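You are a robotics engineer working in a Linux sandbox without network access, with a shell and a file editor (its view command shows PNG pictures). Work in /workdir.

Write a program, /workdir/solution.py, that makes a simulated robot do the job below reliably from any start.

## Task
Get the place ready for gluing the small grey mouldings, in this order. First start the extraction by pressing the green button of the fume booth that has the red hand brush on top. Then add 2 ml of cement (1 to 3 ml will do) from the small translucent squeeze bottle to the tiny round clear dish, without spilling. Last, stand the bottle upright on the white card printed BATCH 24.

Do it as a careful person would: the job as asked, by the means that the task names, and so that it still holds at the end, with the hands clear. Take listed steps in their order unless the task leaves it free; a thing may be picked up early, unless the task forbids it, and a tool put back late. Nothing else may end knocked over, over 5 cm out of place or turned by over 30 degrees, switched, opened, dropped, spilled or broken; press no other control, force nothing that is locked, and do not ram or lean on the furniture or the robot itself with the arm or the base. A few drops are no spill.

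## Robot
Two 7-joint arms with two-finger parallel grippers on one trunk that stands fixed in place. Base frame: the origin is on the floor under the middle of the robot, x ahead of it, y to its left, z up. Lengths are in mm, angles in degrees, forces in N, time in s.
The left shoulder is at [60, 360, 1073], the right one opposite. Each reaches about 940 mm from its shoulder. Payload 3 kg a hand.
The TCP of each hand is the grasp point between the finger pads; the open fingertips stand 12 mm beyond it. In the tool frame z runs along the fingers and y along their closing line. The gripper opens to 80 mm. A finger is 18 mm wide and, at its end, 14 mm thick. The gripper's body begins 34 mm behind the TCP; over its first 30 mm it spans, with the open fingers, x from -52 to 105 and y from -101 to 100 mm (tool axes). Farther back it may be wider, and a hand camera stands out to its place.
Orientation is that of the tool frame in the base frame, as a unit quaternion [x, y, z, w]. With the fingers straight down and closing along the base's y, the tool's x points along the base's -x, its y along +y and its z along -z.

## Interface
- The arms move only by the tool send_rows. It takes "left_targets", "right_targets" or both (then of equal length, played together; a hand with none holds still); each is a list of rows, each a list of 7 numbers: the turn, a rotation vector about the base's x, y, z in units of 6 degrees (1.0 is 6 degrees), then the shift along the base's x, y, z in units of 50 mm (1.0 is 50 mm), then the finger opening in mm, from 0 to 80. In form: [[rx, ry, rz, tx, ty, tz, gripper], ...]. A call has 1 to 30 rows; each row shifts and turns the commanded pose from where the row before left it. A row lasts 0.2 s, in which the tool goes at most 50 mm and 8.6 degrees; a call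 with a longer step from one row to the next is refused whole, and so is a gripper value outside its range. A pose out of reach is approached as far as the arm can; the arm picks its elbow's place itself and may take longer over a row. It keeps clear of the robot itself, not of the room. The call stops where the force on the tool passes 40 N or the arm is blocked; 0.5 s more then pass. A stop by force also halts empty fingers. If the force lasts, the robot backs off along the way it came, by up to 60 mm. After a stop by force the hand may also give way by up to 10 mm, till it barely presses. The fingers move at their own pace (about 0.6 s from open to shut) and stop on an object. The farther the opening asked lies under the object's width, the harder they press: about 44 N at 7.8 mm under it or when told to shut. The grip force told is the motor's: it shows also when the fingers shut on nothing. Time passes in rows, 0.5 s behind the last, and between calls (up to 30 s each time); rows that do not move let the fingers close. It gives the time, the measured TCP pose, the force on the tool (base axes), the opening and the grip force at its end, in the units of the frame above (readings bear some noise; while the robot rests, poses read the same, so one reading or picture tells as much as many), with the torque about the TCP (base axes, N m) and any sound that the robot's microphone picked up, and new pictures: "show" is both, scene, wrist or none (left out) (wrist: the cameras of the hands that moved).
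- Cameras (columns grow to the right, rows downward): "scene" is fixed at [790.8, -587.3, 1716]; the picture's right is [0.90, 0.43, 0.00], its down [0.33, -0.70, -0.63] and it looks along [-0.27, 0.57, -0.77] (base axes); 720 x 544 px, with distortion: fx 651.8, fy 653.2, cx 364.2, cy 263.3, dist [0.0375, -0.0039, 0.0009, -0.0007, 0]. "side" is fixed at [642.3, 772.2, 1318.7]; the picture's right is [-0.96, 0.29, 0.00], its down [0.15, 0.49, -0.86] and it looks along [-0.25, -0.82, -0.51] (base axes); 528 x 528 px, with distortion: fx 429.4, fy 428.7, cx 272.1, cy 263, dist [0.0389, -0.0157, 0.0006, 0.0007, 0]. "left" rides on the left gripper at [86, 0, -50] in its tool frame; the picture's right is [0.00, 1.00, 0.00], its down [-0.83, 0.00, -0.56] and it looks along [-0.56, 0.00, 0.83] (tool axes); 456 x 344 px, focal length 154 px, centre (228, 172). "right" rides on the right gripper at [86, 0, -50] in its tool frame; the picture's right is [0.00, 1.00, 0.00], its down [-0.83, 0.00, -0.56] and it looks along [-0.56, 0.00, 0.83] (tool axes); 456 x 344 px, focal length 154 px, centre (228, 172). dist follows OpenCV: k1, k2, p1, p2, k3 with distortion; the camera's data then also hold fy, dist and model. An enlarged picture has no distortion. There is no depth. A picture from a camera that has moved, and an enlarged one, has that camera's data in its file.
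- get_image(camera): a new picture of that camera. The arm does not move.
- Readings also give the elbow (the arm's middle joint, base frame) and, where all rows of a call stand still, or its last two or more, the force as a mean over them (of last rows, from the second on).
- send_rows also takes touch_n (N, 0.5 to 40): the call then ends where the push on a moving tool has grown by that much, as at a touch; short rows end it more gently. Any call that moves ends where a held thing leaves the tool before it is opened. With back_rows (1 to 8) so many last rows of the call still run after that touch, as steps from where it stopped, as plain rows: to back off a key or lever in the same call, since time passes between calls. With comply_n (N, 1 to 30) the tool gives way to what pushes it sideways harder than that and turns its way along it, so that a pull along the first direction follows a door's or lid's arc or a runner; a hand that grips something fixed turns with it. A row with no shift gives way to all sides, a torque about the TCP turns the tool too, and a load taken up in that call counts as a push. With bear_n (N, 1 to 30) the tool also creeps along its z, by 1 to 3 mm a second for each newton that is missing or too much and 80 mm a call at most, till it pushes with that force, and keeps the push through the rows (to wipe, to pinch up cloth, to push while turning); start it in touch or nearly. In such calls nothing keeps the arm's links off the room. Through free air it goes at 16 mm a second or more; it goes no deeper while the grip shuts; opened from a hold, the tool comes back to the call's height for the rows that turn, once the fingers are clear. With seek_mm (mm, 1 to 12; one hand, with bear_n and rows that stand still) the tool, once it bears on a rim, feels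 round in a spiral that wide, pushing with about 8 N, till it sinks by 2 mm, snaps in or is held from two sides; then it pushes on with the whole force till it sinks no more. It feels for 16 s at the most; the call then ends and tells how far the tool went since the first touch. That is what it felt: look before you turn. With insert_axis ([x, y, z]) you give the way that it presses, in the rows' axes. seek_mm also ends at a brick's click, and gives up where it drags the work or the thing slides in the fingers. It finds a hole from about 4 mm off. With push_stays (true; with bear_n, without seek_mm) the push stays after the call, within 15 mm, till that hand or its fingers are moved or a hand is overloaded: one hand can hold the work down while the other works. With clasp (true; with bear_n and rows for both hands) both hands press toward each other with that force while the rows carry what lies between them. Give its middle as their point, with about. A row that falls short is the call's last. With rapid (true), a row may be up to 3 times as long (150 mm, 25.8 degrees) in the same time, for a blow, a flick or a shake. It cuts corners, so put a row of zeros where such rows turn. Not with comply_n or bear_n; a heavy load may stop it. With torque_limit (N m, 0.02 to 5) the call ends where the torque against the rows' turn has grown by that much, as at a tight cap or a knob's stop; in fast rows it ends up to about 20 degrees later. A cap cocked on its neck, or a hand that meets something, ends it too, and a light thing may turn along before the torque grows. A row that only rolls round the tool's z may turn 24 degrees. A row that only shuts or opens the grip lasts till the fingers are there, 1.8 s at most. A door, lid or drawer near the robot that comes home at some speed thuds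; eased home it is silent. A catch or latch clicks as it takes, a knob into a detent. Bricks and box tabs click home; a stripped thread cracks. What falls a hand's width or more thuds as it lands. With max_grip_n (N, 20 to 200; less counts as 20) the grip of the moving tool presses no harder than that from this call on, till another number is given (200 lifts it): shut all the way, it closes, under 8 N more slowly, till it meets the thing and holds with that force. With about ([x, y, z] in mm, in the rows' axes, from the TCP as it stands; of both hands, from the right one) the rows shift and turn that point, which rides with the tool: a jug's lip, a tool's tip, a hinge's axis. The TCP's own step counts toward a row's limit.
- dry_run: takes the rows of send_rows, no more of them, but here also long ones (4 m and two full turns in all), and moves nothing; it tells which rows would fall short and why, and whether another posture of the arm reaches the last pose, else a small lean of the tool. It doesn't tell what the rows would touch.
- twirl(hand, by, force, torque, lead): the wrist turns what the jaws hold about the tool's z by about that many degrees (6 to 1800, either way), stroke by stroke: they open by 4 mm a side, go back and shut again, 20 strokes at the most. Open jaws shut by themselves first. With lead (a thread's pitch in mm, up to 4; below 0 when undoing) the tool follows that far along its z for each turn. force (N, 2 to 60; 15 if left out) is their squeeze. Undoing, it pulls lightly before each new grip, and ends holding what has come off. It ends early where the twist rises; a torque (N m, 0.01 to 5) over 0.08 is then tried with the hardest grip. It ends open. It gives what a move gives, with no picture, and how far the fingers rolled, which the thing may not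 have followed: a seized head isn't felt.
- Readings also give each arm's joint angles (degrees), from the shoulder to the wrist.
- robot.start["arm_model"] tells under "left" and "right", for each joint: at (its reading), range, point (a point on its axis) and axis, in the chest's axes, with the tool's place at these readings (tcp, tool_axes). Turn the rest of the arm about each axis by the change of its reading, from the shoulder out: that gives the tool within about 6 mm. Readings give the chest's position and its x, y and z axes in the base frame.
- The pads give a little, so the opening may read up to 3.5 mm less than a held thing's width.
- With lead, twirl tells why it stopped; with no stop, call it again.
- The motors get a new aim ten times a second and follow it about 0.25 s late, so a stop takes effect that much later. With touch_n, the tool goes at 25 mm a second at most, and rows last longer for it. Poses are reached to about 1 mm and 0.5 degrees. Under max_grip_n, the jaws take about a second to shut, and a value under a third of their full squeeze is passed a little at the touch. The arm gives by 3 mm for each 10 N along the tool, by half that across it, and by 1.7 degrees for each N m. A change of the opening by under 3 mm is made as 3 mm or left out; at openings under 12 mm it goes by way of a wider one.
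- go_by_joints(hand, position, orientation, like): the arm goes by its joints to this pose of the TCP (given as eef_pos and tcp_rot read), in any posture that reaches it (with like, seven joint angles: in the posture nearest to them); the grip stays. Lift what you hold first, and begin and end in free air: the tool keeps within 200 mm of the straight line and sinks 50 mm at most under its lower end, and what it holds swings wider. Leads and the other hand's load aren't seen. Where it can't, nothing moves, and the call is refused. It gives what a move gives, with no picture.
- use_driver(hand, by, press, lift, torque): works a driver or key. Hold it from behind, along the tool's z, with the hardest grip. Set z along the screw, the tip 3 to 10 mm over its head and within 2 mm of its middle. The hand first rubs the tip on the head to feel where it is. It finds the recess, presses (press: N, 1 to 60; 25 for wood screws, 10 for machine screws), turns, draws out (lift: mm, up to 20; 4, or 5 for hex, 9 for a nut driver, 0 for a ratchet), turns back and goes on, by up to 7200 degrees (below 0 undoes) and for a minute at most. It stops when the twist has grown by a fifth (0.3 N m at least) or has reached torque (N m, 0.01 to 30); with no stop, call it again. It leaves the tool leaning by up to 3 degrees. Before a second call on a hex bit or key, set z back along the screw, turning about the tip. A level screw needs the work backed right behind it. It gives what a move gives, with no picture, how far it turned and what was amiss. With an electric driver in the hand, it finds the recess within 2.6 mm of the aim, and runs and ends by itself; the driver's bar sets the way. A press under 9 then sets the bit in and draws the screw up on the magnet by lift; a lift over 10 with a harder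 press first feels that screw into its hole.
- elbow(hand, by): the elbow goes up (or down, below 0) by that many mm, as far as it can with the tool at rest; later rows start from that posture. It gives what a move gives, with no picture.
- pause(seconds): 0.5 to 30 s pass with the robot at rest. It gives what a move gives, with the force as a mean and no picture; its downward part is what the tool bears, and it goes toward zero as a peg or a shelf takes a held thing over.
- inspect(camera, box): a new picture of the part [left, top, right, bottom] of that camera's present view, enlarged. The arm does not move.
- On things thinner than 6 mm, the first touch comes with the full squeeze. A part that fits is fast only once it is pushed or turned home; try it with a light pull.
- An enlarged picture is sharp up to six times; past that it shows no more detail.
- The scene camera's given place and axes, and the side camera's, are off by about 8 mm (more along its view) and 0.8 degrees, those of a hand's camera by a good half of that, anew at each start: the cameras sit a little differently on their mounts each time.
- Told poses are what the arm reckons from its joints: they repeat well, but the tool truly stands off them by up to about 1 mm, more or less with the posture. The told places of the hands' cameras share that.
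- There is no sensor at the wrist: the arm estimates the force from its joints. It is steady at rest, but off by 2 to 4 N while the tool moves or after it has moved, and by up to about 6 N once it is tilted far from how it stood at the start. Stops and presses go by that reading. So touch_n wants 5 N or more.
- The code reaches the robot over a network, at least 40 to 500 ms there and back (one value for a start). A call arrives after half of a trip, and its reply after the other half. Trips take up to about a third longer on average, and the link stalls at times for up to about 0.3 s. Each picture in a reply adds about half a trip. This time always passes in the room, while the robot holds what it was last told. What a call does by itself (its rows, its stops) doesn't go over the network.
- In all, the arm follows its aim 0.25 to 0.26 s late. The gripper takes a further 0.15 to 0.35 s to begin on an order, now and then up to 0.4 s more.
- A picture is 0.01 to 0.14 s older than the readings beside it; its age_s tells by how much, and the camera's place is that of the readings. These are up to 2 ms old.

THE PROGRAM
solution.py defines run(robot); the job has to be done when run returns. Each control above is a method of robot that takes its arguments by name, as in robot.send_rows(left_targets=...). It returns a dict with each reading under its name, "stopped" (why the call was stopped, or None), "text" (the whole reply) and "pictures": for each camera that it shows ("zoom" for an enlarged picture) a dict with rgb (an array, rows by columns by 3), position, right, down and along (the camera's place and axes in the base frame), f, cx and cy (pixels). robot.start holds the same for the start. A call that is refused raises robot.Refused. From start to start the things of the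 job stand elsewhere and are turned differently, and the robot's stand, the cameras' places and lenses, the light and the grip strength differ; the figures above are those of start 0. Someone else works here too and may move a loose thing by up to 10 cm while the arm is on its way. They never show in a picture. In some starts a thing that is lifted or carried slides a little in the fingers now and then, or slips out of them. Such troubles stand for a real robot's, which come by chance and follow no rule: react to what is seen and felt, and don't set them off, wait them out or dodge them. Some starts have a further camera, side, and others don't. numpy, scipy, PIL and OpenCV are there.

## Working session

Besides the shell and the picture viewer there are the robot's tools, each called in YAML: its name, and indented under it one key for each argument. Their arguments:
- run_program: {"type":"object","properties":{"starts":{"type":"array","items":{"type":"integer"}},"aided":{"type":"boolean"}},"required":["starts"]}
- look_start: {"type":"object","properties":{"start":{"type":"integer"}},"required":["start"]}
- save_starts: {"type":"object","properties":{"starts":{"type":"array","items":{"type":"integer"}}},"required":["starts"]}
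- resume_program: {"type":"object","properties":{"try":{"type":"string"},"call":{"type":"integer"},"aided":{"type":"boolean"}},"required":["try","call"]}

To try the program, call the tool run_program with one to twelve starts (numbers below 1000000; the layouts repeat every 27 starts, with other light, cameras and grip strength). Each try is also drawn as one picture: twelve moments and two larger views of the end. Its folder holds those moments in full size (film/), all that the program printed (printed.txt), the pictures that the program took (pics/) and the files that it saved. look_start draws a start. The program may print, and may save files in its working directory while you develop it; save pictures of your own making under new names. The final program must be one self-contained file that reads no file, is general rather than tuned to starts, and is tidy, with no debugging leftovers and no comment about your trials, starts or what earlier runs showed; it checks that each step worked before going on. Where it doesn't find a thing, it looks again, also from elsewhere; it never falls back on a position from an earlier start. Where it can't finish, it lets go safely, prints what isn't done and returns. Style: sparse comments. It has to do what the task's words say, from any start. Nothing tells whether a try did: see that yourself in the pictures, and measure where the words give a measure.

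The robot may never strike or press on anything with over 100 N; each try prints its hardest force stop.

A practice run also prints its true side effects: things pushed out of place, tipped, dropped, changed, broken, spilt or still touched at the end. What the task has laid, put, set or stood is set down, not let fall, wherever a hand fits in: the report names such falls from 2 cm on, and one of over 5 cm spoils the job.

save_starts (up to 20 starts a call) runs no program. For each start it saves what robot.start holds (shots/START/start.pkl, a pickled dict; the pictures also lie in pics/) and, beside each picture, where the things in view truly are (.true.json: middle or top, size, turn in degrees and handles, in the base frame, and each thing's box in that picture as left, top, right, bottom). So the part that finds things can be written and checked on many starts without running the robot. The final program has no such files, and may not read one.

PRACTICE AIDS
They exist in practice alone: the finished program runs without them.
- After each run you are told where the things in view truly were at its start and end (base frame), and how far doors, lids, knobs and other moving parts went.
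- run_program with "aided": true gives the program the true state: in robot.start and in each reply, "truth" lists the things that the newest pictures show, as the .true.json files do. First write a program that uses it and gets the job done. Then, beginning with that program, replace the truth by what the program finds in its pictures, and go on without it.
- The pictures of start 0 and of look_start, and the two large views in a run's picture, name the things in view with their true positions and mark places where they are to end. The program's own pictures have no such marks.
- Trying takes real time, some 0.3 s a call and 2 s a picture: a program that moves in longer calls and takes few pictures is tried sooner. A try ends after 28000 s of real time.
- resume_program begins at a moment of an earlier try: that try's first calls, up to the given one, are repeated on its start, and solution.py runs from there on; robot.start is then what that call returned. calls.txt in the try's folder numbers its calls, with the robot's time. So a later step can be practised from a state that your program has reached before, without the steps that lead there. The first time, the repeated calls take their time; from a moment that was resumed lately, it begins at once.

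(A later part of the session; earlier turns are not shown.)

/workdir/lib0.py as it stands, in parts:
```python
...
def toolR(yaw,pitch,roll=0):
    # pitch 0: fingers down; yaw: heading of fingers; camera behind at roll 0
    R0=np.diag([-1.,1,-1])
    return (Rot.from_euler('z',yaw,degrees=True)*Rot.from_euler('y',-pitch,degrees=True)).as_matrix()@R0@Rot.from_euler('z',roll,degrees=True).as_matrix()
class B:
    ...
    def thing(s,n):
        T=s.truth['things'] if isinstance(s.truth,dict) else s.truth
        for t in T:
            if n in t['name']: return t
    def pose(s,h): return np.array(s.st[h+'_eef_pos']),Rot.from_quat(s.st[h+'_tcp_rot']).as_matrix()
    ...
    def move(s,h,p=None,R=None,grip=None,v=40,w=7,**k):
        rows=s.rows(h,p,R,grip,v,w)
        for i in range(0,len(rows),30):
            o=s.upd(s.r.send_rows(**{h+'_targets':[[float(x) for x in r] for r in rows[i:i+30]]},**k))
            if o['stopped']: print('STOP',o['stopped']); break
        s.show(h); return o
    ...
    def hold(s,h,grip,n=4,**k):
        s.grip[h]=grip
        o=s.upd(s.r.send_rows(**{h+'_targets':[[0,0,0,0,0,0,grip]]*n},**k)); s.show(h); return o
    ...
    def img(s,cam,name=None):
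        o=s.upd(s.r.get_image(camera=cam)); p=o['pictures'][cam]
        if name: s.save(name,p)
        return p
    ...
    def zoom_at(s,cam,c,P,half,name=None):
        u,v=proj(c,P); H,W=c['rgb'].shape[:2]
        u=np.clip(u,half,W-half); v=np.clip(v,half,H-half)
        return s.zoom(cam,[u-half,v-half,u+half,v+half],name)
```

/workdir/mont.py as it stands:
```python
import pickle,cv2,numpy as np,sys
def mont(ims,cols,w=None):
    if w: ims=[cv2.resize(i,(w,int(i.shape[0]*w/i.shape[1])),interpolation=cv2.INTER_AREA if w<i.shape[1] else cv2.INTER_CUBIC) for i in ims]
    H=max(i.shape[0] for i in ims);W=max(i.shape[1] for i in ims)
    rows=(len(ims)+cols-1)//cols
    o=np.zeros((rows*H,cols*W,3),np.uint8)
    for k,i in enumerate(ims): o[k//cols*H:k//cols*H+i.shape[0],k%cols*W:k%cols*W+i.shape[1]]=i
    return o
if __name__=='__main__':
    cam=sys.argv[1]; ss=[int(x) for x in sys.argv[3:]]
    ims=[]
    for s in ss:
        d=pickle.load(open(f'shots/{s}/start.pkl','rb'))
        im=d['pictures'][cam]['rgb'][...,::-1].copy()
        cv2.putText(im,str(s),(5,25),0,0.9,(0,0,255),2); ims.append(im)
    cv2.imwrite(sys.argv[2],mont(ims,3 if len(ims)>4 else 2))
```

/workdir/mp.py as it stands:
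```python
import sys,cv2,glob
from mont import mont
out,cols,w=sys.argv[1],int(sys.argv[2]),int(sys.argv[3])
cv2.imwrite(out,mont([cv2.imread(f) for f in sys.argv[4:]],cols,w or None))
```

View /workdir/view/a.png

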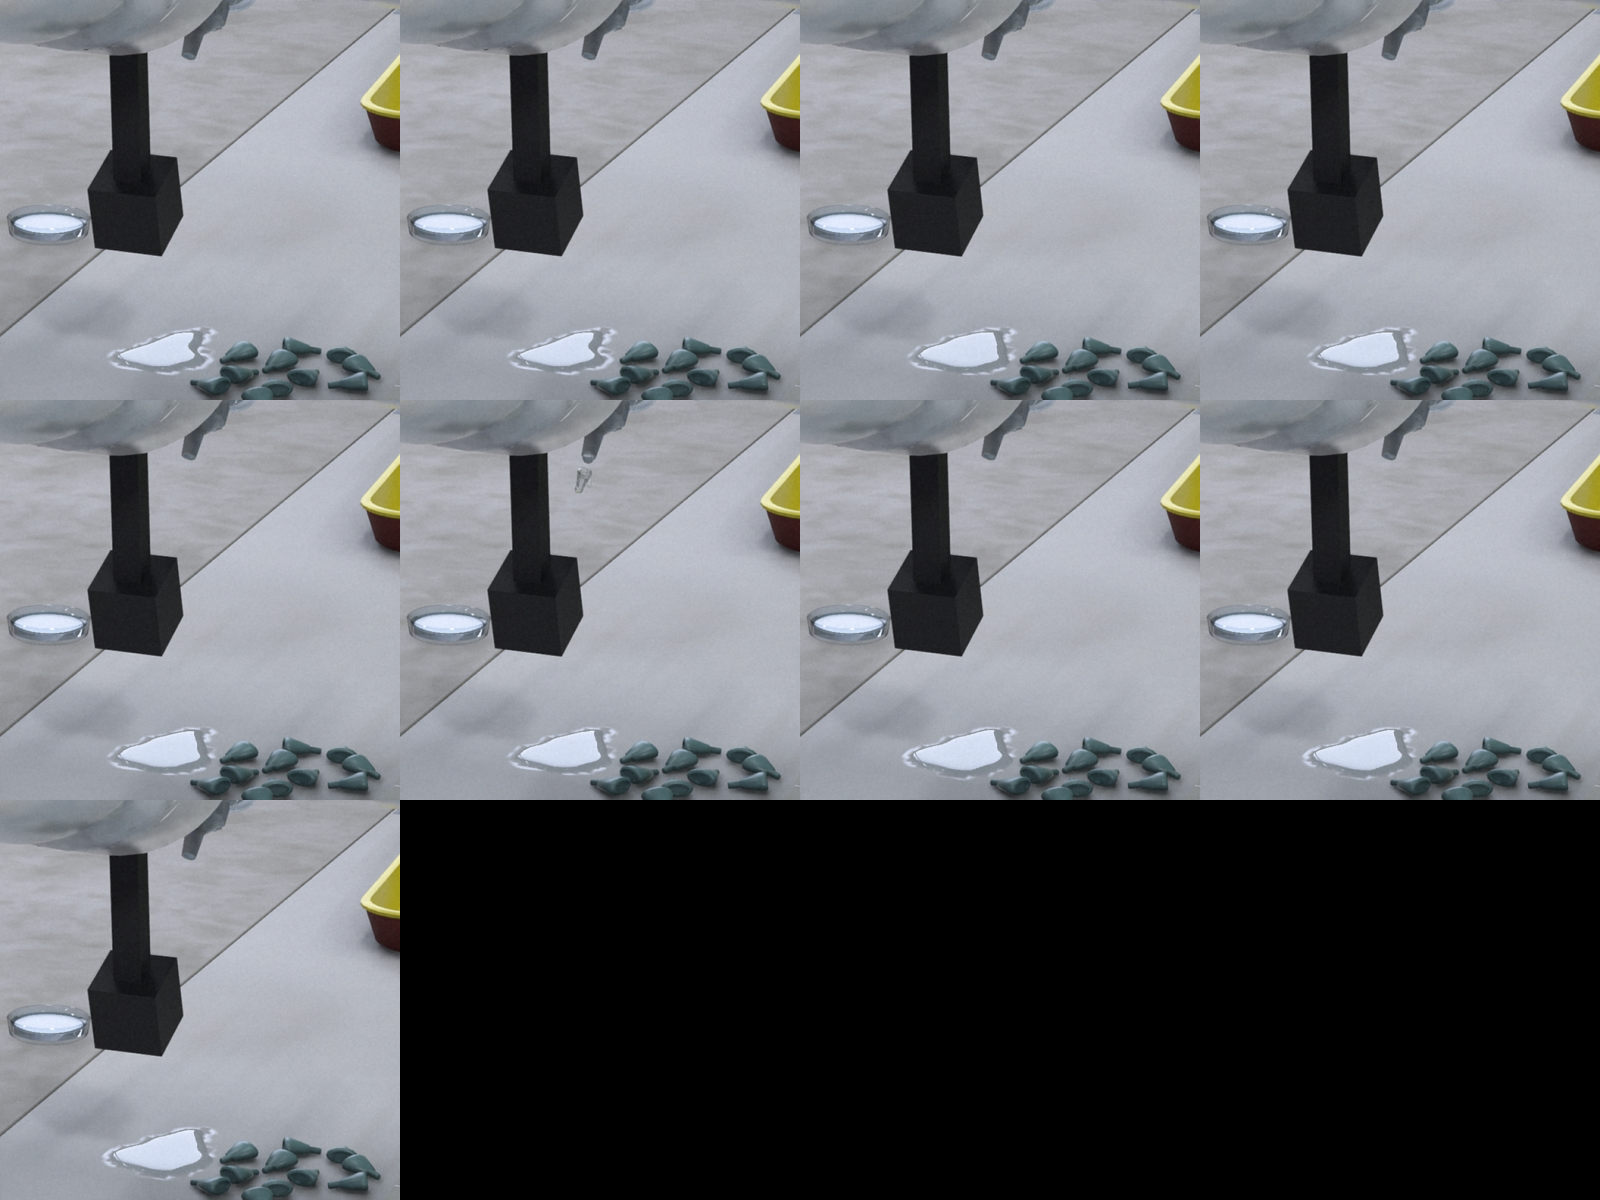

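```bash
cd /workdir; cat > e6.py <<'E'
def run(robot):
    b=B(robot)
    for a,roll in ((62,180),(70,180),(76,180),(0,180),(0,90),(0,0),(35,0),(45,0),(55,0),(65,0)):
        R=toolR(-90,a,roll); g=np.array([440,430,850.])
        b.move('left',g,R)
        if a==0: continue
        b.move('left',g-[0,0,30 if roll==0 else 45],R)
        b.move('left',g-[0,0,95],R,v=3,touch_n=6)
        print('   TOUCH',a,roll,b.pose('left')[0][2]-750)
        b.move('left',g,R)
E
cat lib0.py e6.py > solution.py
```

```text
(no output)
```

run_program:
  starts: [5]

```text
start 5: the program ran to its end; ended at 59 s after 35 calls; force stops 0; side effects: none; picture: runs/009_start5/film.png
truly, at the start (base frame, mm): green start button of the left fume booth middle [844.0, -213.0, 898.0], slid to -0.0 (shut 0.0, open 4.0); squeeze bottle of plastic cement middle [568.0, 270.0, 791.0], turned -58.0 degrees; clear cement dish middle [638.0, 97.0, 753.0], turned -171.0 degrees; batch card middle [450.0, 183.0, 751.0], turned 156.0 degrees; red stop button of the left fume booth middle [844.0, -219.0, 985.0], slid to -0.0 (shut 0.0, open 4.0); sheet of paper with paint spots middle [908.0, 405.0, 1060.0], its own corners [[854.0, 456.0, 1060.0], [862.0, 347.0, 1060.0], [962.0, 354.0, 1060.0], [954.0, 463.0, 1060.0]], 100% lying open; big blue parts bin middle [639.0, -307.0, 790.0], turned -95.0 degrees; plain-headed moulding middle [650.0, 277.0, 754.0], turned -65.0 degrees; small moulding middle [661.0, 351.0, 752.0], turned -90.0 degrees; cone peg middle [606.0, 220.0, 752.0], turned -70.0 degrees; small moulding middle [674.0, 333.0, 752.0], turned -40.0 degrees; cone peg middle [586.0, 204.0, 752.0], turned 150.0 degrees; cone peg middle [620.0, 222.0, 752.0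], turned 10.0 degrees; cone peg middle [602.0, 201.0, 752.0], turned 160.0 degrees; cone peg middle [632.0, 208.0, 752.0], turned -120.0 degrees; cone peg middle [594.0, 188.0, 752.0], turned -30.0 degrees
truly, at the end (base frame, mm): green start button of the left fume booth middle [844.0, -213.0, 898.0], slid to -0.0 (shut 0.0, open 4.0); squeeze bottle of plastic cement middle [568.0, 270.0, 791.0], turned -58.0 degrees; clear cement dish middle [638.0, 97.0, 753.0], turned -171.0 degrees; batch card middle [450.0, 183.0, 751.0], turned 156.0 degrees; small moulding middle [661.0, 351.0, 752.0], turned -90.0 degrees; small moulding middle [674.0, 333.0, 752.0], turned -40.0 degrees; plain-headed moulding middle [650.0, 277.0, 754.0], turned -65.0 degrees; cone peg middle [606.0, 220.0, 752.0], turned -70.0 degrees; cone peg middle [586.0, 204.0, 752.0], turned 150.0 degrees; cone peg middle [620.0, 222.0, 752.0], turned 10.0 degrees; cone peg middle [602.0, 201.0, 752.0], turned 160.0 degrees; cone peg middle [594.0, 188.0, 752.0], turned -30.0 degrees; cone peg middle [632.0, 208.0, 752.0], turned -120.0 degrees; cone peg middle [586.0, 173.0, 752.0], turned 70.0 degrees; cone peg middle [607.0, 181.0, 752.0], turned 25.0 degrees; square yellow-rimmed tray middle [676.0, 613.0, 760.0], turned -87.0 degrees
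truly, parts that move: green start button of the left fume booth slides from 0 (shut) to 4 (open) mm: -0 at the start, -0 to -0 on the way, -0 at the end; red stop button of the left fume booth slides from 0 (shut) to 4 (open) mm: -0 at the start, -0 to -0 on the way, -0 at the end
 q [87.4, 72.8, -86.1, 151.5, 85.1, 72.8, 118.8]
t 32.4 left [440.0, 430.0, 850.3] [1.0, 0.018, -0.001, 0.001] F [-0.9, -1.3, 1.0] op 79.9 gf 0.1 q [87.9, 88.4, -87.3, 151.1, 91.5, 87.5, 119.0]
t 33.5 left [440.6, 429.5, 850.5] [1.0, 0.018, 0.001, 0.005] F [-0.8, -0.3, -0.1] op 79.9 gf 0.0 q [87.7, 88.2, -87.4, 151.0, 91.8, 87.6, 118.7]
t 41.6 left [453.3, 426.1, 844.1] [0.998, 0.03, -0.006, 0.046] F [-1.3, -1.2, 0.8] op 79.9 gf 0.0 q [83.3, 85.4, -87.1, 148.0, 91.9, 89.6, 118.8]
   TOUCH 35 0 94.10000000000002
t 42.7 left [453.9, 425.2, 843.9] [0.998, 0.03, -0.006, 0.046] F [-1.8, -1.1, 0.2] op 79.9 gf 0.1 q [83.4, 85.3, -87.1, 147.9, 91.9, 89.5, 118.9]
t 43.8 left [453.8, 425.3, 843.9] [0.998, 0.03, -0.005, 0.046] F [-1.9, -1.1, 0.3] op 79.9 gf 0.1 q [83.4, 85.3, -87.1, 147.9, 91.9, 89.5, 118.9]
t 44.9 left [454.4, 424.7, 844.9] [0.998, 0.03, -0.006, 0.052] F [-0.6, -0.4, -0.3] op 79.9 gf 0.0 q [82.9, 85.0, -87.3, 147.7, 91.7, 90.0, 118.7]
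t 47.0 left [454.9, 425.1, 844.4] [0.998, 0.03, -0.006, 0.052] F [-0.8, -1.1, -0.6] op 79.9 gf 0.1 q [82.8, 84.9, -87.2, 147.6, 91.7, 90.0, 118.7]
   TOUCH 45 0 94.39999999999998
t 48.1 left [455.5, 424.1, 844.3] [0.998, 0.03, -0.01, 0.055] F [-0.6, 0.6, 0.2] op 79.9 gf 0.1 q [82.5, 84.8, -87.3, 147.2, 91.3, 90.3, 118.8]
t 49.1 left [455.5, 424.1, 844.3] [0.998, 0.03, -0.01, 0.055] F [-0.6, 0.7, 0.5] op 79.9 gf 0.0 q [82.5, 84.8, -87.3, 147.2, 91.3, 90.3, 118.8]
t 50.2 left [456.9, 423.9, 845.4] [0.998, 0.03, -0.008, 0.059] F [-0.6, -0.2, 1.0] op 79.9 gf 0.1 q [82.3, 84.9, -87.5, 147.1, 91.6, 90.8, 118.6]
t 52.4 left [456.4, 424.0, 845.0] [0.998, 0.03, -0.011, 0.061] F [-0.7, -0.8, -0.1] op 79.9 gf 0.0 q [81.9, 84.7, -87.5, 146.9, 91.2, 91.1, 118.5]
   TOUCH 55 0 95.0
t 53.5 left [457.3, 423.3, 845.1] [0.998, 0.03, -0.011, 0.061] F [-1.1, -1.9, -0.1] op 79.9 gf 0.0 q [82.0, 85.7, -87.6, 146.8, 91.6, 92.0, 118.7]
t 54.5 left [457.4, 423.3, 845.1] [0.997, 0.03, -0.016, 0.064] F [-1.4, -0.4, 0.1] op 79.9 gf 0.0 q [81.6, 85.5, -87.7, 146.5, 91.2, 92.3, 118.6]
t 55.6 left [457.2, 423.6, 845.1] [0.997, 0.035, -0.012, 0.069] F [-1.8, -0.9, -0.1] op 79.9 gf 0.1 q [81.4, 85.3, -87.7, 146.7, 91.6, 92.4, 118.8]
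t 57.8 left [457.5, 423.2, 844.3] [0.997, 0.034, -0.016, 0.07] F [-1.5, -0.6, 0.9] op 79.9 gf 0.1 q [81.1, 85.1, -87.6, 146.3, 91.2, 92.6, 118.8]
   TOUCH 65 0 94.29999999999995
t 58.9 left [457.6, 423.4, 844.3] [0.997, 0.035, -0.019, 0.073] F [-2.0, 0.3, 0.2] op 79.9 gf 0.1 q [80.7, 85.5, -87.7, 146.0, 91.1, 93.5, 118.8]
```

```bash
cd /workdir; head -22 runs/009_start5/printed.txt | cut -c1-170; python3 - <<'E'
import pickle,numpy as np
from scipy.spatial.transform import Rotation as Rot
np.set_printoptions(precision=3,suppress=True)
for s in (0,7):
  d=pickle.load(open(f'shots/{s}/start.pkl','rb'))
  for h in ('left','right'):
    m=d['arm_model'][h]
    # zero config
    P=np.array(m['point']);A=np.array(m['axis']);t=np.array(m['tcp']);T=np.array(m['tool_axes'])
    for i in range(7):
        R=Rot.from_rotvec(A[i]*np.radians(-m['at'][i])).as_matrix()
        P[i+1:]=(P[i+1:]-P[i])@R.T+P[i];A[i+1:]=A[i+1:]@R.T;t=R@(t-P[i])+P[i];T=T@R.T
    print(h,np.c_[P.round(1),A.round(2)].tolist(),t,T.round(2).tolist(),d['chest position'])
E
```

```text
t 3.9 left [440.1, 430.2, 850.7] [0.606, -0.605, 0.366, 0.365] F [-3.7, -0.6, 0.0] op 79.9 gf 0.1 q [-18.2, 20.6, -13.4, 136.7, 54.3, 78.9, 17.8]
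t 5.2 left [439.9, 430.4, 804.4] [-0.605, 0.606, -0.365, -0.365] F [-4.3, -0.7, -0.5] op 79.9 gf 0.1 q [-18.7, 28.1, -12.1, 134.1, 56.7, 76.6, 13.4]
STOP stopped in row 12 (left hand): the force on the tool changed by as much as was asked; the commanded pose now lies on the row's line, as far along as the tool got
t 8.5 left [439.9, 429.9, 774.5] [0.606, -0.606, 0.364, 0.364] F [-3.9, -1.2, 2.0] op 79.9 gf 0.1 q [-19.0, 32.9, -11.2, 132.3, 58.2, 74.9, 11.0]
   TOUCH 62 180 24.5
t 9.9 left [439.6, 430.1, 850.4] [-0.606, 0.606, -0.364, -0.364] F [-4.0, -1.0, -1.0] op 79.9 gf 0.0 q [-18.4, 20.5, -13.1, 136.8, 54.1, 78.6, 17.9]
t 11.2 left [440.1, 430.2, 850.0] [-0.579, 0.581, -0.404, -0.406] F [-3.3, -1.6, -1.1] op 79.9 gf 0.1 q [-21.2, 25.2, -12.4, 133.2, 55.0, 86.5, 15.8]
t 12.5 left [440.4, 429.9, 804.3] [0.581, -0.578, 0.406, 0.405] F [-3.5, -0.9, -0.7] op 79.9 gf 0.0 q [-21.9, 32.6, -11.2, 130.5, 57.1, 84.4, 11.9]
STOP stopped in row 9 (left hand): the force on the tool changed by as much as was asked; the commanded pose now lies on the row's line, as far along as the tool got
t 15.2 left [439.6, 429.7, 783.1] [0.581, -0.578, 0.405, 0.404] F [-3.6, -1.5, -1.7] op 79.9 gf 0.0 q [-22.1, 35.8, -10.7, 129.2, 57.9, 83.2, 10.3]
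   TOUCH 70 180 33.10000000000002
t 16.6 left [440.7, 430.5, 850.3] [-0.579, 0.58, -0.406, -0.405] F [-3.3, -0.9, -1.3] op 79.9 gf 0.1 q [-21.6, 25.2, -12.1, 133.2, 55.1, 86.5, 15.7]
t 17.7 left [439.6, 430.6, 849.9] [-0.556, 0.558, -0.436, -0.435] F [-3.7, -1.2, -0.3] op 79.9 gf 0.1 q [-23.9, 28.9, -11.4, 130.6, 55.6, 92.3, 14.1]
t 19.0 left [439.5, 429.3, 804.4] [-0.555, 0.558, -0.437, -0.436] F [-3.6, -1.5, -1.3] op 79.9 gf 0.1 q [-24.3, 36.2, -10.2, 127.6, 56.9, 90.3, 10.6]
STOP stopped in row 7 (left hand): the force on the tool changed by as much as was asked; the commanded pose now lies on the row's line, as far along as the tool got
t 21.3 left [440.4, 429.5, 789.4] [-0.556, 0.558, -0.436, -0.435] F [-3.8, -1.1, 0.2] op 79.9 gf 0.1 q [-24.5, 38.5, -9.9, 126.4, 57.3, 89.5, 9.7]
   TOUCH 76 180 39.39999999999998
t 22.6 left [439.4, 430.0, 850.3] [0.56, -0.556, 0.433, 0.436] F [-3.6, -1.5, 0.2] op 79.9 gf 0.1 q [-24.0, 28.6, -11.2, 131.0, 55.6, 92.0, 14.8]
t 25.7 left [441.0, 430.3, 849.5] [0.708, -0.706, -0.001, 0.001] F [-0.5, -0.5, 0.4] op 79.9 gf 0.1 q [-0.4, 1.0, -9.9, 158.5, 0.3, 20.8, 79.4]
t 30.1 left [439.9, 429.4, 850.1] [1.0, -0.002, 0.004, 0.0] F [-0.6, -0.4, 0.7] op 79.9 gf 0.0 q [86.4, 58.6, -85.1, 151.9, 78.3, 60.2, 118.8]
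t 31.2 left [439.6, 429.8, 849.9] [1.0, 0.014, 0.003, -0.001] F [-0.4, 0.3, 0.9] op 79.9 gf 0.0 q [87.4, 72.8, -86.1, 151.5, 85.1, 72.8, 118.8]
t 32.4 left [440.0, 430.0, 850.3] [1.0, 0.018, -0.001, 0.001] F [-0.9, -1.3, 1.0] op 79.9 gf 0.1 q [87.9, 88.4, -87.3, 151.1, 91.5, 87.5, 119.0]
left [[60.0, 360.0, 0.0, 0.0, 0.0, -1.0], [60.0, 360.0, 0.0, 0.0, 1.0, 0.0], [60.0, 360.1, 316.0, 0.0, -0.0, -1.0], [142.5, 360.0, 316.0, 0.0, 1.0, -0.0], [60.0, 360.1, 700.0, 0.0, -0.0, -1.0], [60.0, 360.1, 700.0, 0.0, 1.0, -0.0], [-28.0, 360.0, 807.0, 0.0, -0.0, -1.0]] [-27.945 360.017 906.984] [[1.0, -0.0, -0.0], [0.0, 1.0, -0.0], [-0.0, 0.0, 1.0]] [-0.1, 0.0, 1073.0]
right [[60.0, -360.0, 0.0, 0.0, 0.0, 1.0], [60.0, -360.0, 0.0, -0.0, 1.0, 0.0], [60.0, -360.0, 316.0, -0.0, -0.0, 1.0], [142.5, -360.0, 315.9, -0.0, 1.0, -0.0], [59.9, -360.0, 699.9, -0.0, 0.0, 1.0], [59.9, -360.0, 699.9, -0.0, 1.0, -0.0], [-28.1, -359.9, 806.9, -0.0, -0.0, 1.0]] [ -28.105 -360.025  906.905] [[1.0, 0.0, 0.0], [-0.0, 1.0, 0.0], [-0.0, -0.0, 1.0]] [-0.1, 0.0, 1073.0]
left [[60.0, 360.0, 0.0, 0.0, 0.0, -1.0], [60.0, 360.0, 0.0, 0.0, 1.0, 0.0], [60.0, 360.0, 316.0, -0.0, -0.0, -1.0], [142.5, 360.0, 316.0, 0.0, 1.0, 0.0], [59.9, 360.0, 699.9, 0.0, -0.0, -1.0], [59.9, 360.0, 699.9, 0.0, 1.0, 0.0], [-28.1, 360.0, 807.0, -0.0, 0.0, -1.0]] [-28.019 360.012 906.955] [[1.0, -0.0, -0.0], [0.0, 1.0, 0.0], [0.0, -0.0, 1.0]] [-0.2, -0.0, 1073.1]
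right [[60.0, -360.0, 0.0, 0.0, 0.0, 1.0], [60.0, -360.0, 0.0, -0.0, 1.0, 0.0], [59.9, -360.0, 316.0, -0.0, 0.0, 1.0], [142.5, -360.0, 316.0, -0.0, 1.0, 0.0], [60.0, -360.0, 699.9, -0.0, -0.0, 1.0], [60.0, -360.0, 699.9, 0.0, 1.0, 0.0], [-27.9, -360.0, 806.8, -0.0, -0.0, 1.0]] [ -27.996 -360.071  906.845] [[1.0, -0.0, 0.0], [0.0, 1.0, 0.0], [-0.0, -0.0, 1.0]] [-0.2, -0.0, 1073.1]
```

```bash
cd /workdir; cat > kin.py <<'E'
import numpy as np
from scipy.spatial.transform import Rotation as Rot
def rod(a,t):
    K=np.array([[0,-a[2],a[1]],[a[2],0,-a[0]],[-a[1],a[0],0]]); return np.eye(3)+np.sin(t)*K+(1-np.cos(t))*K@K
class Chain:
    def __init__(s,start,h):
        m=start['arm_model'][h]; s.at=np.array(m['at']); s.lim=np.array(m['range'])
        s.P=np.array(m['point'])+start['chest position']; s.A=np.array(m['axis']); s.A/=np.linalg.norm(s.A,axis=1)[:,None]
        s.t=np.array(m['tcp'])+start['chest position']; s.T=Rot.from_matrix(np.array(m['tool_axes']).T).as_matrix()
    def fk(s,q):
        R=np.eye(3);o=np.zeros(3);P=np.zeros((7,3));A=np.zeros((7,3))
        for i in range(7):
            P[i]=R@s.P[i]+o;A[i]=R@s.A[i]
            R=R@rod(s.A[i],np.radians(q[i]-s.at[i]));o=P[i]-R@s.P[i]
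        return R@s.t+o,R@s.T,P,A
    def step(s,q,p,R,n=3,W=np.ones(7)):
        for _ in range(n):
            t,T,P,A=s.fk(q)
            J=np.r_[np.cross(A,t-P).T/300,A.T]*W
            e=np.r_[(p-t)/300,Rot.from_matrix(R@T.T).as_rotvec()]
            q=q+W*np.degrees(J.T@np.linalg.solve(J@J.T+1e-4*np.eye(6),e))
        return q
    def follow(s,q,p,R,W=np.ones(7)):
        t,T,_,_=s.fk(q); rv=Rot.from_matrix(R@T.T).as_rotvec()
        n=int(max(np.linalg.norm(p-t)/20,np.linalg.norm(rv)/0.07))+1
        for k in range(1,n+1): q=s.step(q,t+(p-t)*k/n,Rot.from_rotvec(rv*k/n).as_matrix()@T,2,W)
        return q
E
python3 - <<'E'
import pickle,re,numpy as np
from kin import *
np.set_printoptions(precision=1,suppress=True)
for s,fs in ((5,['009_start5']),(2,['005_start2','006_start2'])):
  d=pickle.load(open(f'shots/{s}/start.pkl','rb')); c=Chain(d,'left'); q=c.at
  L=[l for f in fs for l in open(f'runs/{f}/printed.txt') if l.startswith('t ')]
  for l in L[:14]:
    a=[np.array(eval(x)) for x in re.findall(r'\[[^\]]*\]',l)]
    q1=c.follow(q,a[0],Rot.from_quat(a[1]).as_matrix()); print(a[3],q1-a[3],c.fk(a[3])[0]-a[0]); q=a[3]
E
```

```text
[-18.2  20.6 -13.4 136.7  54.3  78.9  17.8] [ 0.1 -0.1 -0.   0.1  0.1 -0.   0. ] [ 0.3  1.  -0.1]
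[-18.7  28.1 -12.1 134.1  56.7  76.6  13.4] [ 0.1 -0.  -0.1  0.1 -0.  -0.   0. ] [0.7 0.3 0.2]
[-19.   32.9 -11.2 132.3  58.2  74.9  11. ] [ 0.1 -0.  -0.1 -0.   0.1  0.1 -0. ] [-0.5 -0.3 -0.4]
[-18.4  20.5 -13.1 136.8  54.1  78.6  17.9] [ 0.3 -0.1 -0.2  0.1  0.1  0.  -0. ] [ 0.3  0.8 -0.3]
[-21.2  25.2 -12.4 133.2  55.   86.5  15.8] [ 0.   0.  -0.1  0.1  0.   0.1 -0.1] [0.6 0.  0.2]
[-21.9  32.6 -11.2 130.5  57.1  84.4  11.9] [ 0.2 -0.1 -0.2  0.1  0.1 -0.1  0. ] [ 0.2  0.1 -0.2]
[-22.1  35.8 -10.7 129.2  57.9  83.2  10.3] [ 0.1 -0.  -0.   0.  -0.   0.  -0. ] [0.3 0.2 0. ]
[-21.6  25.2 -12.1 133.2  55.1  86.5  15.7] [ 0.1  0.  -0.2  0.1  0.1  0.  -0.1] [0.4 0.1 0.1]
[-23.9  28.9 -11.4 130.6  55.6  92.3  14.1] [ 0.1  0.  -0.   0.1  0.   0.  -0. ] [0.5 0.6 0.1]
[-24.3  36.2 -10.2 127.6  56.9  90.3  10.6] [ 0.1 -0.  -0.1  0.   0.   0.1 -0.1] [ 0.3 -0.5 -0.1]
[-24.5  38.5  -9.9 126.4  57.3  89.5   9.7] [ 0.1  0.  -0.  -0.   0.   0.1 -0. ] [-0.1  0.4  0.1]
[-24.   28.6 -11.2 131.   55.6  92.   14.8] [ 0.2  0.  -0.1 -0.1  0.   0.  -0.1] [-0.4 -0.1  0. ]
[ -0.4   1.   -9.9 158.5   0.3  20.8  79.4] [ 0.4  0.  -0.4 -0.   0.1 -0.1  0. ] [-0.6 -0.4 -0.2]
[ 86.4  58.6 -85.1 151.9  78.3  60.2 118.8] [-85.4 -58.   73.9   7.2 -77.7 -40.4  50.1] [0.1 0.2 0. ]
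[ -8.3  18.5  -3.9 127.3  65.2  74.6  34.9] [ 0.1 -0.  -0.1  0.1  0.1 -0.1 -0. ] [ 0.3 -0.5  0.5]
[ -8.9  32.2  -2.6 123.1  68.7  70.5  25. ] [ 0.3 -0.  -0.3  0.1  0.1  0.  -0. ] [ 0.2 -0.1  0.1]
[ -5.6  35.6   1.  122.9  74.1  65.3  24. ] [ 0.2  0.  -0.2 -0.   0.1  0.  -0.1] [-0.3  0.2  0.1]
[ -5.6  35.5   1.  123.1  74.5  65.1  23.9] [-0.1  0.   0.  -0.1  0.   0.  -0. ] [-0.5  0.  -0.2]
[ -5.6  35.5   1.  123.1  74.5  65.1  23.9] [-0.   0.   0.  -0.1  0.   0.1 -0. ] [-0.5  0.  -0.2]
[ -5.6  35.5   1.  123.1  74.5  65.1  23.9] [-0.   0.   0.  -0.1  0.   0.1 -0. ] [-0.5  0.  -0.2]
[ -5.6  35.5   1.  123.1  74.5  65.1  23.9] [-0.   0.   0.  -0.1  0.   0.1 -0. ] [-0.5  0.  -0.2]
[ -5.7  20.8   0.4 128.6  70.5  68.4  33.2] [ 0.3  0.1 -0.3  0.   0.1  0.1 -0.1] [0.2 0.  0.6]
[ 16.1  11.1  -5.4 135.4  20.2  33.5  83.7] [ 0.1  0.  -0.1 -0.  -0.  -0.  -0.1] [-0.3  0.1 -0.2]
[ 67.2  23.4 -49.  128.5 -12.3  46.2 118.6] [-32.7  -7.   32.9  -1.1 -16.6   4.1  11.6] [-0.5 -0.1 -0.3]
[ 81.9  40.  -60.3 123.6  -8.6  54.2 118.5] [ -8.8  -7.5   9.1  -0.5 -10.9   1.9   7.7] [-0.7 -0.2 -0.2]
[ 87.1  53.6 -63.4 119.   -7.8  61.6 118.7] [-2.8 -4.1  3.1 -0.2 -5.1  0.6  3.7] [-0.4  0.1  0.2]
[ 90.5  68.7 -65.6 113.6  -6.   69.6 117. ] [-2.8 -5.3  3.3 -0.2 -6.1  0.6  4.5] [-0.3  0.8  0.2]
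```

```bash
cd /workdir; cat > e7.py <<'E'
def run(robot):
    b=B(robot)
    bot=np.array(b.thing('bottle')['centre']); dish=np.array(b.thing('dish')['centre'])
    b.move('left',[470,420,950],toolR(-90,0,0))
    for a in (40,50,60):
        R=toolR(-90,a,0); g=np.array([450,470,850.])
        b.move('left',g,R)
        b.move('left',g-[0,0,30],R)
        b.move('left',g-[0,0,85],R,v=3,touch_n=6)
        print('   TOUCH',a,b.pose('left')[0][2]-750)
        b.move('left',g,R)
    b.move('left',[520,350,950],toolR(-90,0,0))
    b.move('left',None,toolR(0,0,0))
    R=toolR(-90,62,180); g=np.array([bot[0],bot[1],750+37.])
    b.move('left',g-R[:,2]*60+[0,0,100],R,grip=80)
    b.move('left',g-R[:,2]*60,R)
    b.move('left',g,R,v=15)
    b.hold('left',46,3); b.hold('left',40,5)
    b.move('left',g+[0,0,100],R,v=20)
    b.move('left',None,toolR(-90,0,180)); b.move('left',None,toolR(0,0,0)); b.move('left',None,toolR(-90,15,0))
    print(b.thing('bottle'))
    noz=46*np.array([np.sin(np.radians(62)),0,-np.cos(np.radians(62))])
    aim=np.array([dish[0],dish[1]-4,790.])
    for a in (15,30,40,50):
        R=toolR(-90,a,0); b.move('left',aim-R@noz,R,v=20,w=3)
        c=b.img('left')
    b.zoom_at('left',c,dish,70,'z0')
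    robot.pause(seconds=5)
    b.zoom_at('left',c,dish,70,'z1')
E
cat lib0.py e7.py > solution.py
```

```text
(no output)
```

run_program:
  starts: [2]
  aided: true

```text
start 2: the program ran to its end; ended at 62 s after 35 calls; force stops 2, the hardest at 45 N; side effects: none; picture: runs/010_start2/film.png
truly, at the start (base frame, mm): green start button of the left fume booth middle [844.0, -213.0, 898.0], slid to -0.0 (shut 0.0, open 4.0); squeeze bottle of plastic cement middle [562.0, 254.0, 791.0], turned 67.0 degrees; clear cement dish middle [473.0, 316.0, 753.0], turned -9.0 degrees; batch card middle [364.0, 299.0, 751.0], turned 97.0 degrees; red stop button of the left fume booth middle [844.0, -219.0, 985.0], slid to -0.0 (shut 0.0, open 4.0); big blue parts bin middle [639.0, -307.0, 790.0], turned -95.0 degrees; black-headed moulding middle [654.0, -55.0, 754.0], turned 80.0 degrees; black-headed moulding middle [642.0, -37.0, 754.0], turned -130.0 degrees; black-headed moulding middle [677.0, -48.0, 754.0], turned -80.0 degrees; cone peg middle [586.0, 204.0, 752.0], turned 150.0 degrees; cone peg middle [606.0, 220.0, 752.0], turned -70.0 degrees; fan speed knob of the left fume booth middle [841.0, -219.0, 820.0], turned to 0.0 degrees (shut 0.0, open 120.0); cone peg middle [602.0, 201.0, 752.0], turned 160.0 degrees; black-headed moulding middle [628.0, -21.0, 754.0], turned 170.0 degrees; cone peg middle [620.0, 221.0, 752.0], turned 10.0 degrees; black-headed moulding middle [688.0, -37.0, 754.0], turned -60.0 degrees
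truly, at the end (base frame, mm): green start button of the left fume booth middle [844.0, -213.0, 898.0], slid to -0.0 (shut 0.0, open 4.0); squeeze bottle of plastic cement middle [570.0, 255.0, 791.0], turned 68.0 degrees; clear cement dish middle [473.0, 316.0, 753.0], turned -9.0 degrees; batch card middle [364.0, 299.0, 751.0], turned 97.0 degrees; cone peg middle [586.0, 204.0, 752.0], turned 150.0 degrees; cone peg middle [606.0, 220.0, 752.0], turned -70.0 degrees; cone peg middle [602.0, 201.0, 752.0], turned 160.0 degrees; cone peg middle [594.0, 187.0, 752.0], turned -30.0 degrees; cone peg middle [586.0, 173.0, 752.0], turned 70.0 degrees; cone peg middle [620.0, 221.0, 752.0], turned 10.0 degrees; cone peg middle [615.0, 195.0, 752.0], turned -10.0 degrees; cone peg middle [607.0, 181.0, 752.0], turned 25.0 degrees; cone peg middle [632.0, 208.0, 752.0], turned -120.0 degrees; cone peg middle [609.0, 163.0, 752.0], turned -140.0 degrees; plain-headed moulding middle [650.0, 277.0, 754.0], turned -65.0 degrees; cone peg middle [630.0, 192.0, 752.0], turned 110.0 degrees
truly, parts that move: green start button of the left fume booth slides from 0 (shut) to 4 (open) mm: -0 at the start, -0 to -0 on the way, -0 at the end; red stop button of the left fume booth slides from 0 (shut) to 4 (open) mm: -0 at the start, -0 to -0 on the way, -0 at the end; fan speed knob of the left fume booth turns from 0 (shut) to 120 (open) degrees: 0 at the start, 0 to 0 on the way, 0 at the end
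 143.6, -0.6, 40.4, 2.0]
t 31.6 left [561.6, 306.7, 915.3] [-0.604, 0.607, -0.364, -0.367] F [-0.9, 1.1, 2.5] op 79.9 gf 0.1 q [-4.7, 18.6, -7.7, 127.1, 65.6, 75.7, 34.3]
t 32.9 left [562.5, 307.4, 815.3] [-0.604, 0.607, -0.366, -0.364] F [0.3, -0.5, 3.1] op 79.9 gf 0.0 q [-3.8, 32.6, -7.9, 122.9, 70.8, 72.8, 24.5]
t 34.6 left [561.3, 253.1, 785.7] [0.609, -0.607, 0.361, 0.362] F [0.5, -0.5, 2.3] op 79.9 gf 0.0 q [-0.5, 35.5, -4.2, 123.0, 76.3, 67.2, 23.5]
t 36.4 left [561.3, 253.3, 785.9] [0.609, -0.607, 0.36, 0.362] F [0.5, -0.5, 2.4] op 45.9 gf 0.1 q [-0.5, 35.5, -4.2, 123.0, 76.3, 67.2, 23.5]
t 38.5 left [561.3, 253.3, 785.9] [0.609, -0.607, 0.36, 0.362] F [0.5, -0.6, 2.4] op 41.2 gf 4.9 q [-0.5, 35.5, -4.2, 123.0, 76.3, 67.2, 23.5]
STOP stopped in row 5 (left hand): the held thing left the tool; the commanded pose is now the measured one
t 40.0 left [562.3, 254.2, 858.2] [0.607, -0.605, 0.365, 0.362] F [0.7, -0.8, 1.4] op 39.3 gf 0.0 q [-0.5, 25.0, -4.8, 127.3, 73.5, 69.1, 29.5]
t 42.6 left [563.2, 254.2, 858.9] [0.709, -0.705, 0.001, -0.001] F [0.6, 0.8, 0.8] op 39.3 gf 0.1 q [32.8, 16.1, -19.9, 134.7, 10.6, 30.4, 94.7]
t 45.9 left [562.7, 254.1, 858.6] [0.003, 1.0, 0.003, 0.001] F [0.0, 0.0, 0.3] op 39.3 gf 0.0 q [17.9, 15.1, -5.8, 134.9, 2.3, 30.0, 10.1]
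t 49.3 left [562.1, 253.2, 858.2] [0.702, 0.701, -0.091, 0.09] F [-0.7, -0.6, 0.6] op 39.3 gf 0.0 q [-10.1, 15.9, 19.8, 135.8, 19.7, 28.5, -98.6]
{'name': 'squeeze bottle of plastic cement', 'centre': [568.0, 254.0, 791.0], 'size': [42.0, 42.0, 83.0], 'yaw': 66.0, 'tilt': 0, 'foot_top_z': [750.0, 833.0]}
STOP stopped in row 4 (left hand): the force on the tool passed its limit at 45 N (the readings are from after the stop); the commanded pose is now the measured one
t 50.7 left [535.4, 261.2, 843.4] [0.701, 0.7, -0.076, 0.108] F [0.0, 0.7, 0.8] op 39.3 gf 0.0 q [-12.4, 14.5, 22.5, 142.3, 25.0, 21.1, -103.9]
STOP stopped in row 4 (left hand): the force on the tool passed its limit at 40 N (the readings are from after the stop); the commanded pose is now the measured one
t 52.2 left [521.2, 264.5, 841.0] [0.699, 0.693, -0.094, 0.148] F [-1.3, 0.9, 1.4] op 39.3 gf 0.1 q [-19.6, 14.0, 29.7, 144.9, 38.5, 19.3, -117.6]
t 54.5 left [472.7, 267.1, 799.9] [0.664, 0.665, -0.242, 0.241] F [0.5, 1.0, 2.0] op 39.3 gf 0.2 q [-35.1, 22.1, 37.3, 145.6, 60.6, 31.1, -146.4]
t 56.1 left [473.9, 270.0, 807.4] [0.641, 0.64, -0.299, 0.3] F [0.4, -0.9, 1.1] op 39.3 gf 0.0 q [-40.6, 24.3, 37.3, 143.7, 62.3, 40.8, -152.2]
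```

```bash
cd /workdir; d=$(ls -d runs/0*|tail -1); python3 mp.py view/a.png 3 600 $(ls $d/pics/*.png | grep -v 000_); tail -3 $d/calls.txt; grep TOUCH $d/printed.txt
```

```text
33 56.5 s inspect
34 62.2 s pause
35 62.4 s inspect
   TOUCH 40 23.299999999999955
   TOUCH 50 42.299999999999955
   TOUCH 60 59.799999999999955
```

View /workdir/view/a.png

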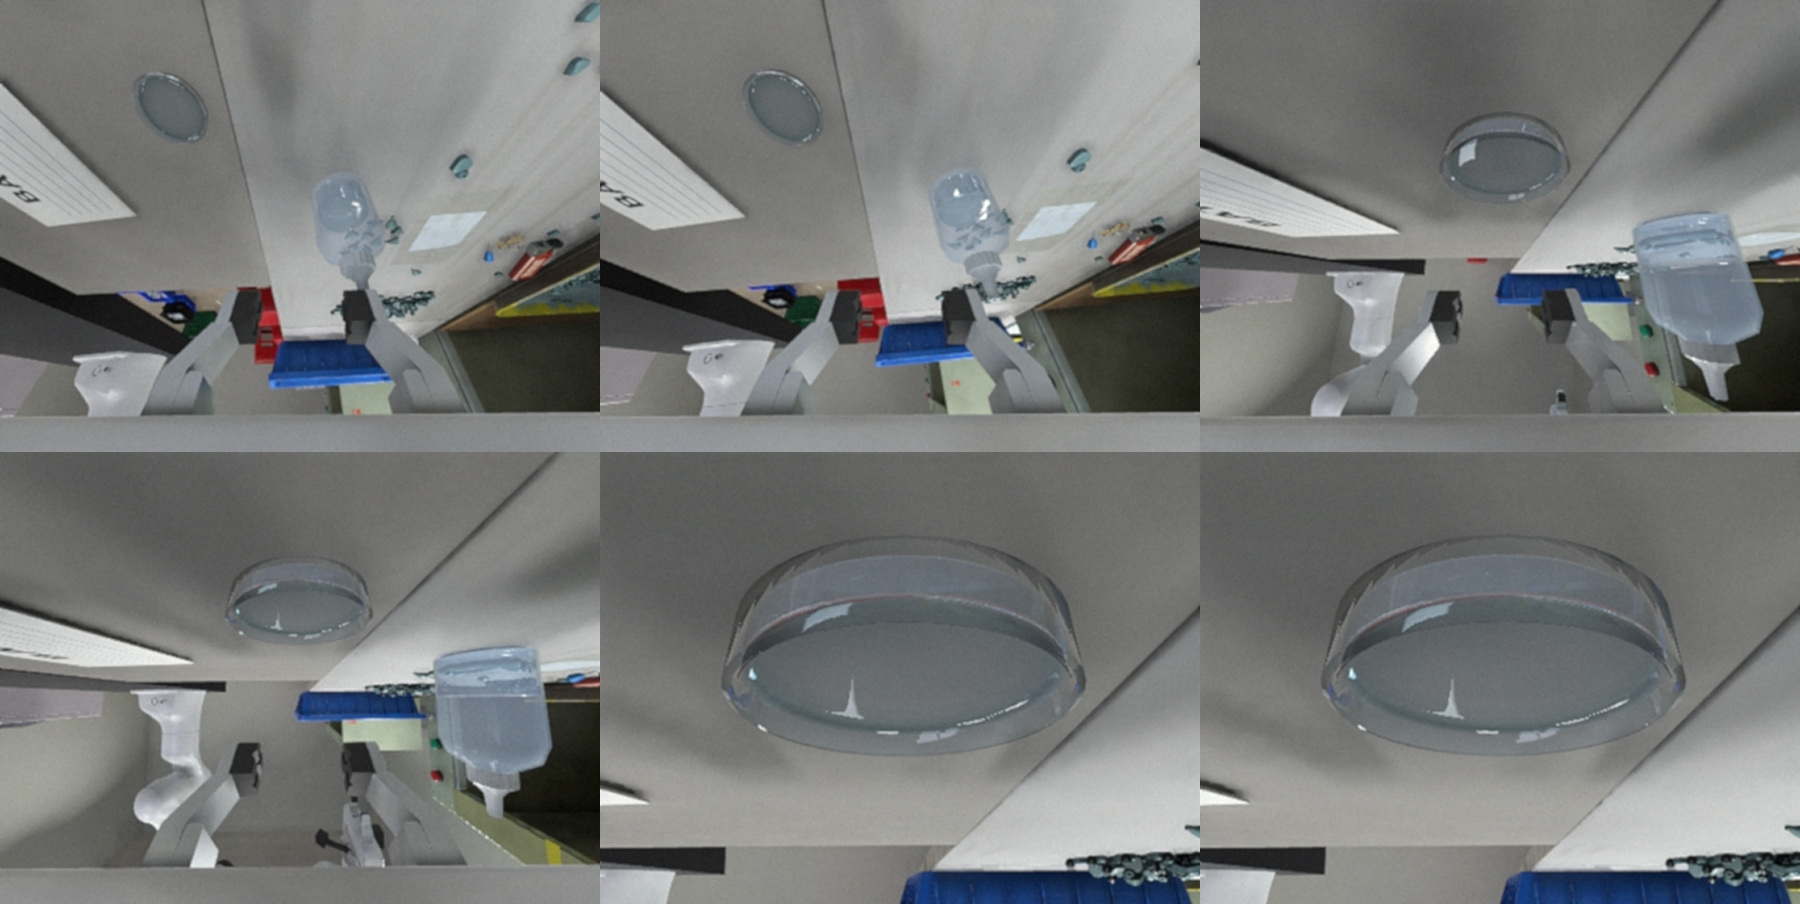

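```bash
cd /workdir; sed -n 17,24p runs/010_start2/calls.txt; cat > e8.py <<'E'
def run(robot):
    b=B(robot); b.grip['left']=40
    side=b.img('side')
    p,R=b.pose('left')
    for k in range(1,7):
        b.move('left',p+[0,0,8*k],R,v=4)
        b.zoom_at('side',side,p+[0,0,30],44); print(b.thing('bottle'))
E
cat lib0.py e8.py > solution.py
```

```text
17 32.9 s send_rows
18 34.6 s send_rows
19 36.4 s send_rows
20 38.5 s send_rows
21 40.0 s send_rows
22 42.6 s send_rows
23 45.9 s send_rows
24 49.3 s send_rows
```

resume_program:
  try: "010_start2"
  call: 20
  aided: true

```text
start 2: the program ran to its end; ended at 47 s after 13 calls; force stops 0; side effects: harm booked: pinch n (glue bottle, law squeeze: 0.0 to 1.2); glue bottle is still touched; picture: runs/011_start2/film.png
truly, at the start (base frame, mm): green start button of the left fume booth middle [844.0, -213.0, 898.0], slid to -0.0 (shut 0.0, open 4.0); squeeze bottle of plastic cement middle [562.0, 254.0, 791.0], turned 67.0 degrees; clear cement dish middle [473.0, 316.0, 753.0], turned -9.0 degrees; batch card middle [364.0, 299.0, 751.0], turned 97.0 degrees; red stop button of the left fume booth middle [844.0, -219.0, 985.0], slid to -0.0 (shut 0.0, open 4.0); big blue parts bin middle [639.0, -307.0, 790.0], turned -95.0 degrees; black-headed moulding middle [654.0, -55.0, 754.0], turned 80.0 degrees; black-headed moulding middle [642.0, -37.0, 754.0], turned -130.0 degrees; black-headed moulding middle [677.0, -48.0, 754.0], turned -80.0 degrees; cone peg middle [586.0, 204.0, 752.0], turned 150.0 degrees; cone peg middle [606.0, 220.0, 752.0], turned -70.0 degrees; fan speed knob of the left fume booth middle [841.0, -219.0, 820.0], turned to 0.0 degrees (shut 0.0, open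 120.0); cone peg middle [602.0, 201.0, 752.0], turned 160.0 degrees; black-headed moulding middle [628.0, -21.0, 754.0], turned 170.0 degrees; cone peg middle [620.0, 221.0, 752.0], turned 10.0 degrees; black-headed moulding middle [688.0, -37.0, 754.0], turned -60.0 degrees
truly, at the end (base frame, mm): green start button of the left fume booth middle [844.0, -213.0, 898.0], slid to -0.0 (shut 0.0, open 4.0); squeeze bottle of plastic cement middle [561.0, 253.0, 815.0], turned 61.0 degrees; clear cement dish middle [473.0, 316.0, 753.0], turned -9.0 degrees; batch card middle [364.0, 299.0, 751.0], turned 97.0 degrees; cone peg middle [586.0, 204.0, 752.0], turned 150.0 degrees; cone peg middle [602.0, 201.0, 752.0], turned 160.0 degrees; cone peg middle [594.0, 187.0, 752.0], turned -30.0 degrees; cone peg middle [632.0, 208.0, 752.0], turned -120.0 degrees; cone peg middle [615.0, 195.0, 752.0], turned -10.0 degrees; cone peg middle [586.0, 173.0, 752.0], turned 70.0 degrees; plain-headed moulding middle [650.0, 277.0, 754.0], turned -65.0 degrees; cone peg middle [630.0, 192.0, 752.0], turned 110.0 degrees; cone peg middle [609.0, 163.0, 752.0], turned -140.0 degrees; small moulding middle [674.0, 333.0, 752.0], turned -40.0 degrees; small moulding middle [661.0, 351.0, 752.0], turned -90.0 degrees; cone peg middle [682.0, 127.0, 752.0], turned 50.0 degrees
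truly, parts that move: green start button of the left fume booth slides from 0 (shut) to 4 (open) mm: -0 at the start, -0 to -0 on the way, -0 at the end; red stop button of the left fume booth slides from 0 (shut) to 4 (open) mm: -0 at the start, -0 to -0 on the way, -0 at the end; fan speed knob of the left fume booth turns from 0 (shut) to 120 (open) degrees: 0 at the start, 0 to 0 on the way, 0 at the end
t 39.8 left [562.0, 253.0, 794.0] [0.609, -0.607, 0.36, 0.362] F [0.1, -1.4, 2.6] op 41.2 gf 4.8 q [-0.4, 34.3, -4.2, 123.5, 75.9, 67.3, 24.2]
{'name': 'squeeze bottle of plastic cement', 'centre': [562.0, 254.0, 800.0], 'size': [42.0, 42.0, 83.0], 'yaw': 67.0, 'tilt': 0, 'foot_top_z': [758.0, 841.0]}
t 41.3 left [561.0, 253.5, 802.0] [0.609, -0.607, 0.36, 0.362] F [2.5, -1.2, 1.4] op 41.2 gf 4.9 q [-0.4, 33.0, -4.3, 124.2, 75.7, 67.5, 24.8]
{'name': 'squeeze bottle of plastic cement', 'centre': [561.0, 254.0, 808.0], 'size': [42.0, 42.0, 83.0], 'yaw': 67.0, 'tilt': 0, 'foot_top_z': [766.0, 849.0]}
STOP stopped in row 2 (left hand): the held thing left the tool; the commanded pose is now the measured one
t 42.9 left [561.1, 253.6, 810.3] [0.609, -0.607, 0.361, 0.362] F [1.8, -0.2, 3.0] op 39.9 gf 1.6 q [-0.4, 31.8, -4.4, 124.8, 75.3, 67.7, 25.5]
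{'name': 'squeeze bottle of plastic cement', 'centre': [561.0, 252.0, 791.0], 'size': [42.0, 42.0, 83.0], 'yaw': 61.0, 'tilt': 0, 'foot_top_z': [750.0, 833.0]}
t 44.1 left [560.8, 253.7, 817.5] [0.609, -0.607, 0.36, 0.362] F [1.0, -0.8, 0.5] op 39.9 gf 1.2 q [-0.4, 30.7, -4.5, 125.3, 74.9, 67.8, 26.1]
{'name': 'squeeze bottle of plastic cement', 'centre': [561.0, 252.0, 799.0], 'size': [42.0, 42.0, 83.0], 'yaw': 61.0, 'tilt': 0, 'foot_top_z': [757.0, 840.0]}
t 45.6 left [561.8, 252.4, 826.1] [0.609, -0.607, 0.36, 0.362] F [0.0, -0.9, 2.5] op 39.9 gf 1.4 q [-0.2, 29.5, -4.5, 125.6, 74.6, 68.0, 27.0]
{'name': 'squeeze bottle of plastic cement', 'centre': [562.0, 251.0, 807.0], 'size': [42.0, 42.0, 83.0], 'yaw': 61.0, 'tilt': 0, 'foot_top_z': [766.0, 849.0]}
t 47.0 left [560.9, 253.7, 834.3] [0.609, -0.607, 0.36, 0.362] F [0.1, 0.1, 1.5] op 39.9 gf 1.5 q [-0.3, 28.3, -4.6, 126.2, 74.1, 68.2, 27.7]
{'name': 'squeeze bottle of plastic cement', 'centre': [561.0, 253.0, 815.0], 'size': [42.0, 42.0, 83.0], 'yaw': 61.0, 'tilt': 0, 'foot_top_z': [774.0, 857.0]}
```

```bash
cd /workdir; d=$(ls -d runs/0*|tail -1); python3 mp.py view/a.png 6 300 $(ls $d/pics/*zoom.png | grep -v 000_)
```

```text
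(no output)
```

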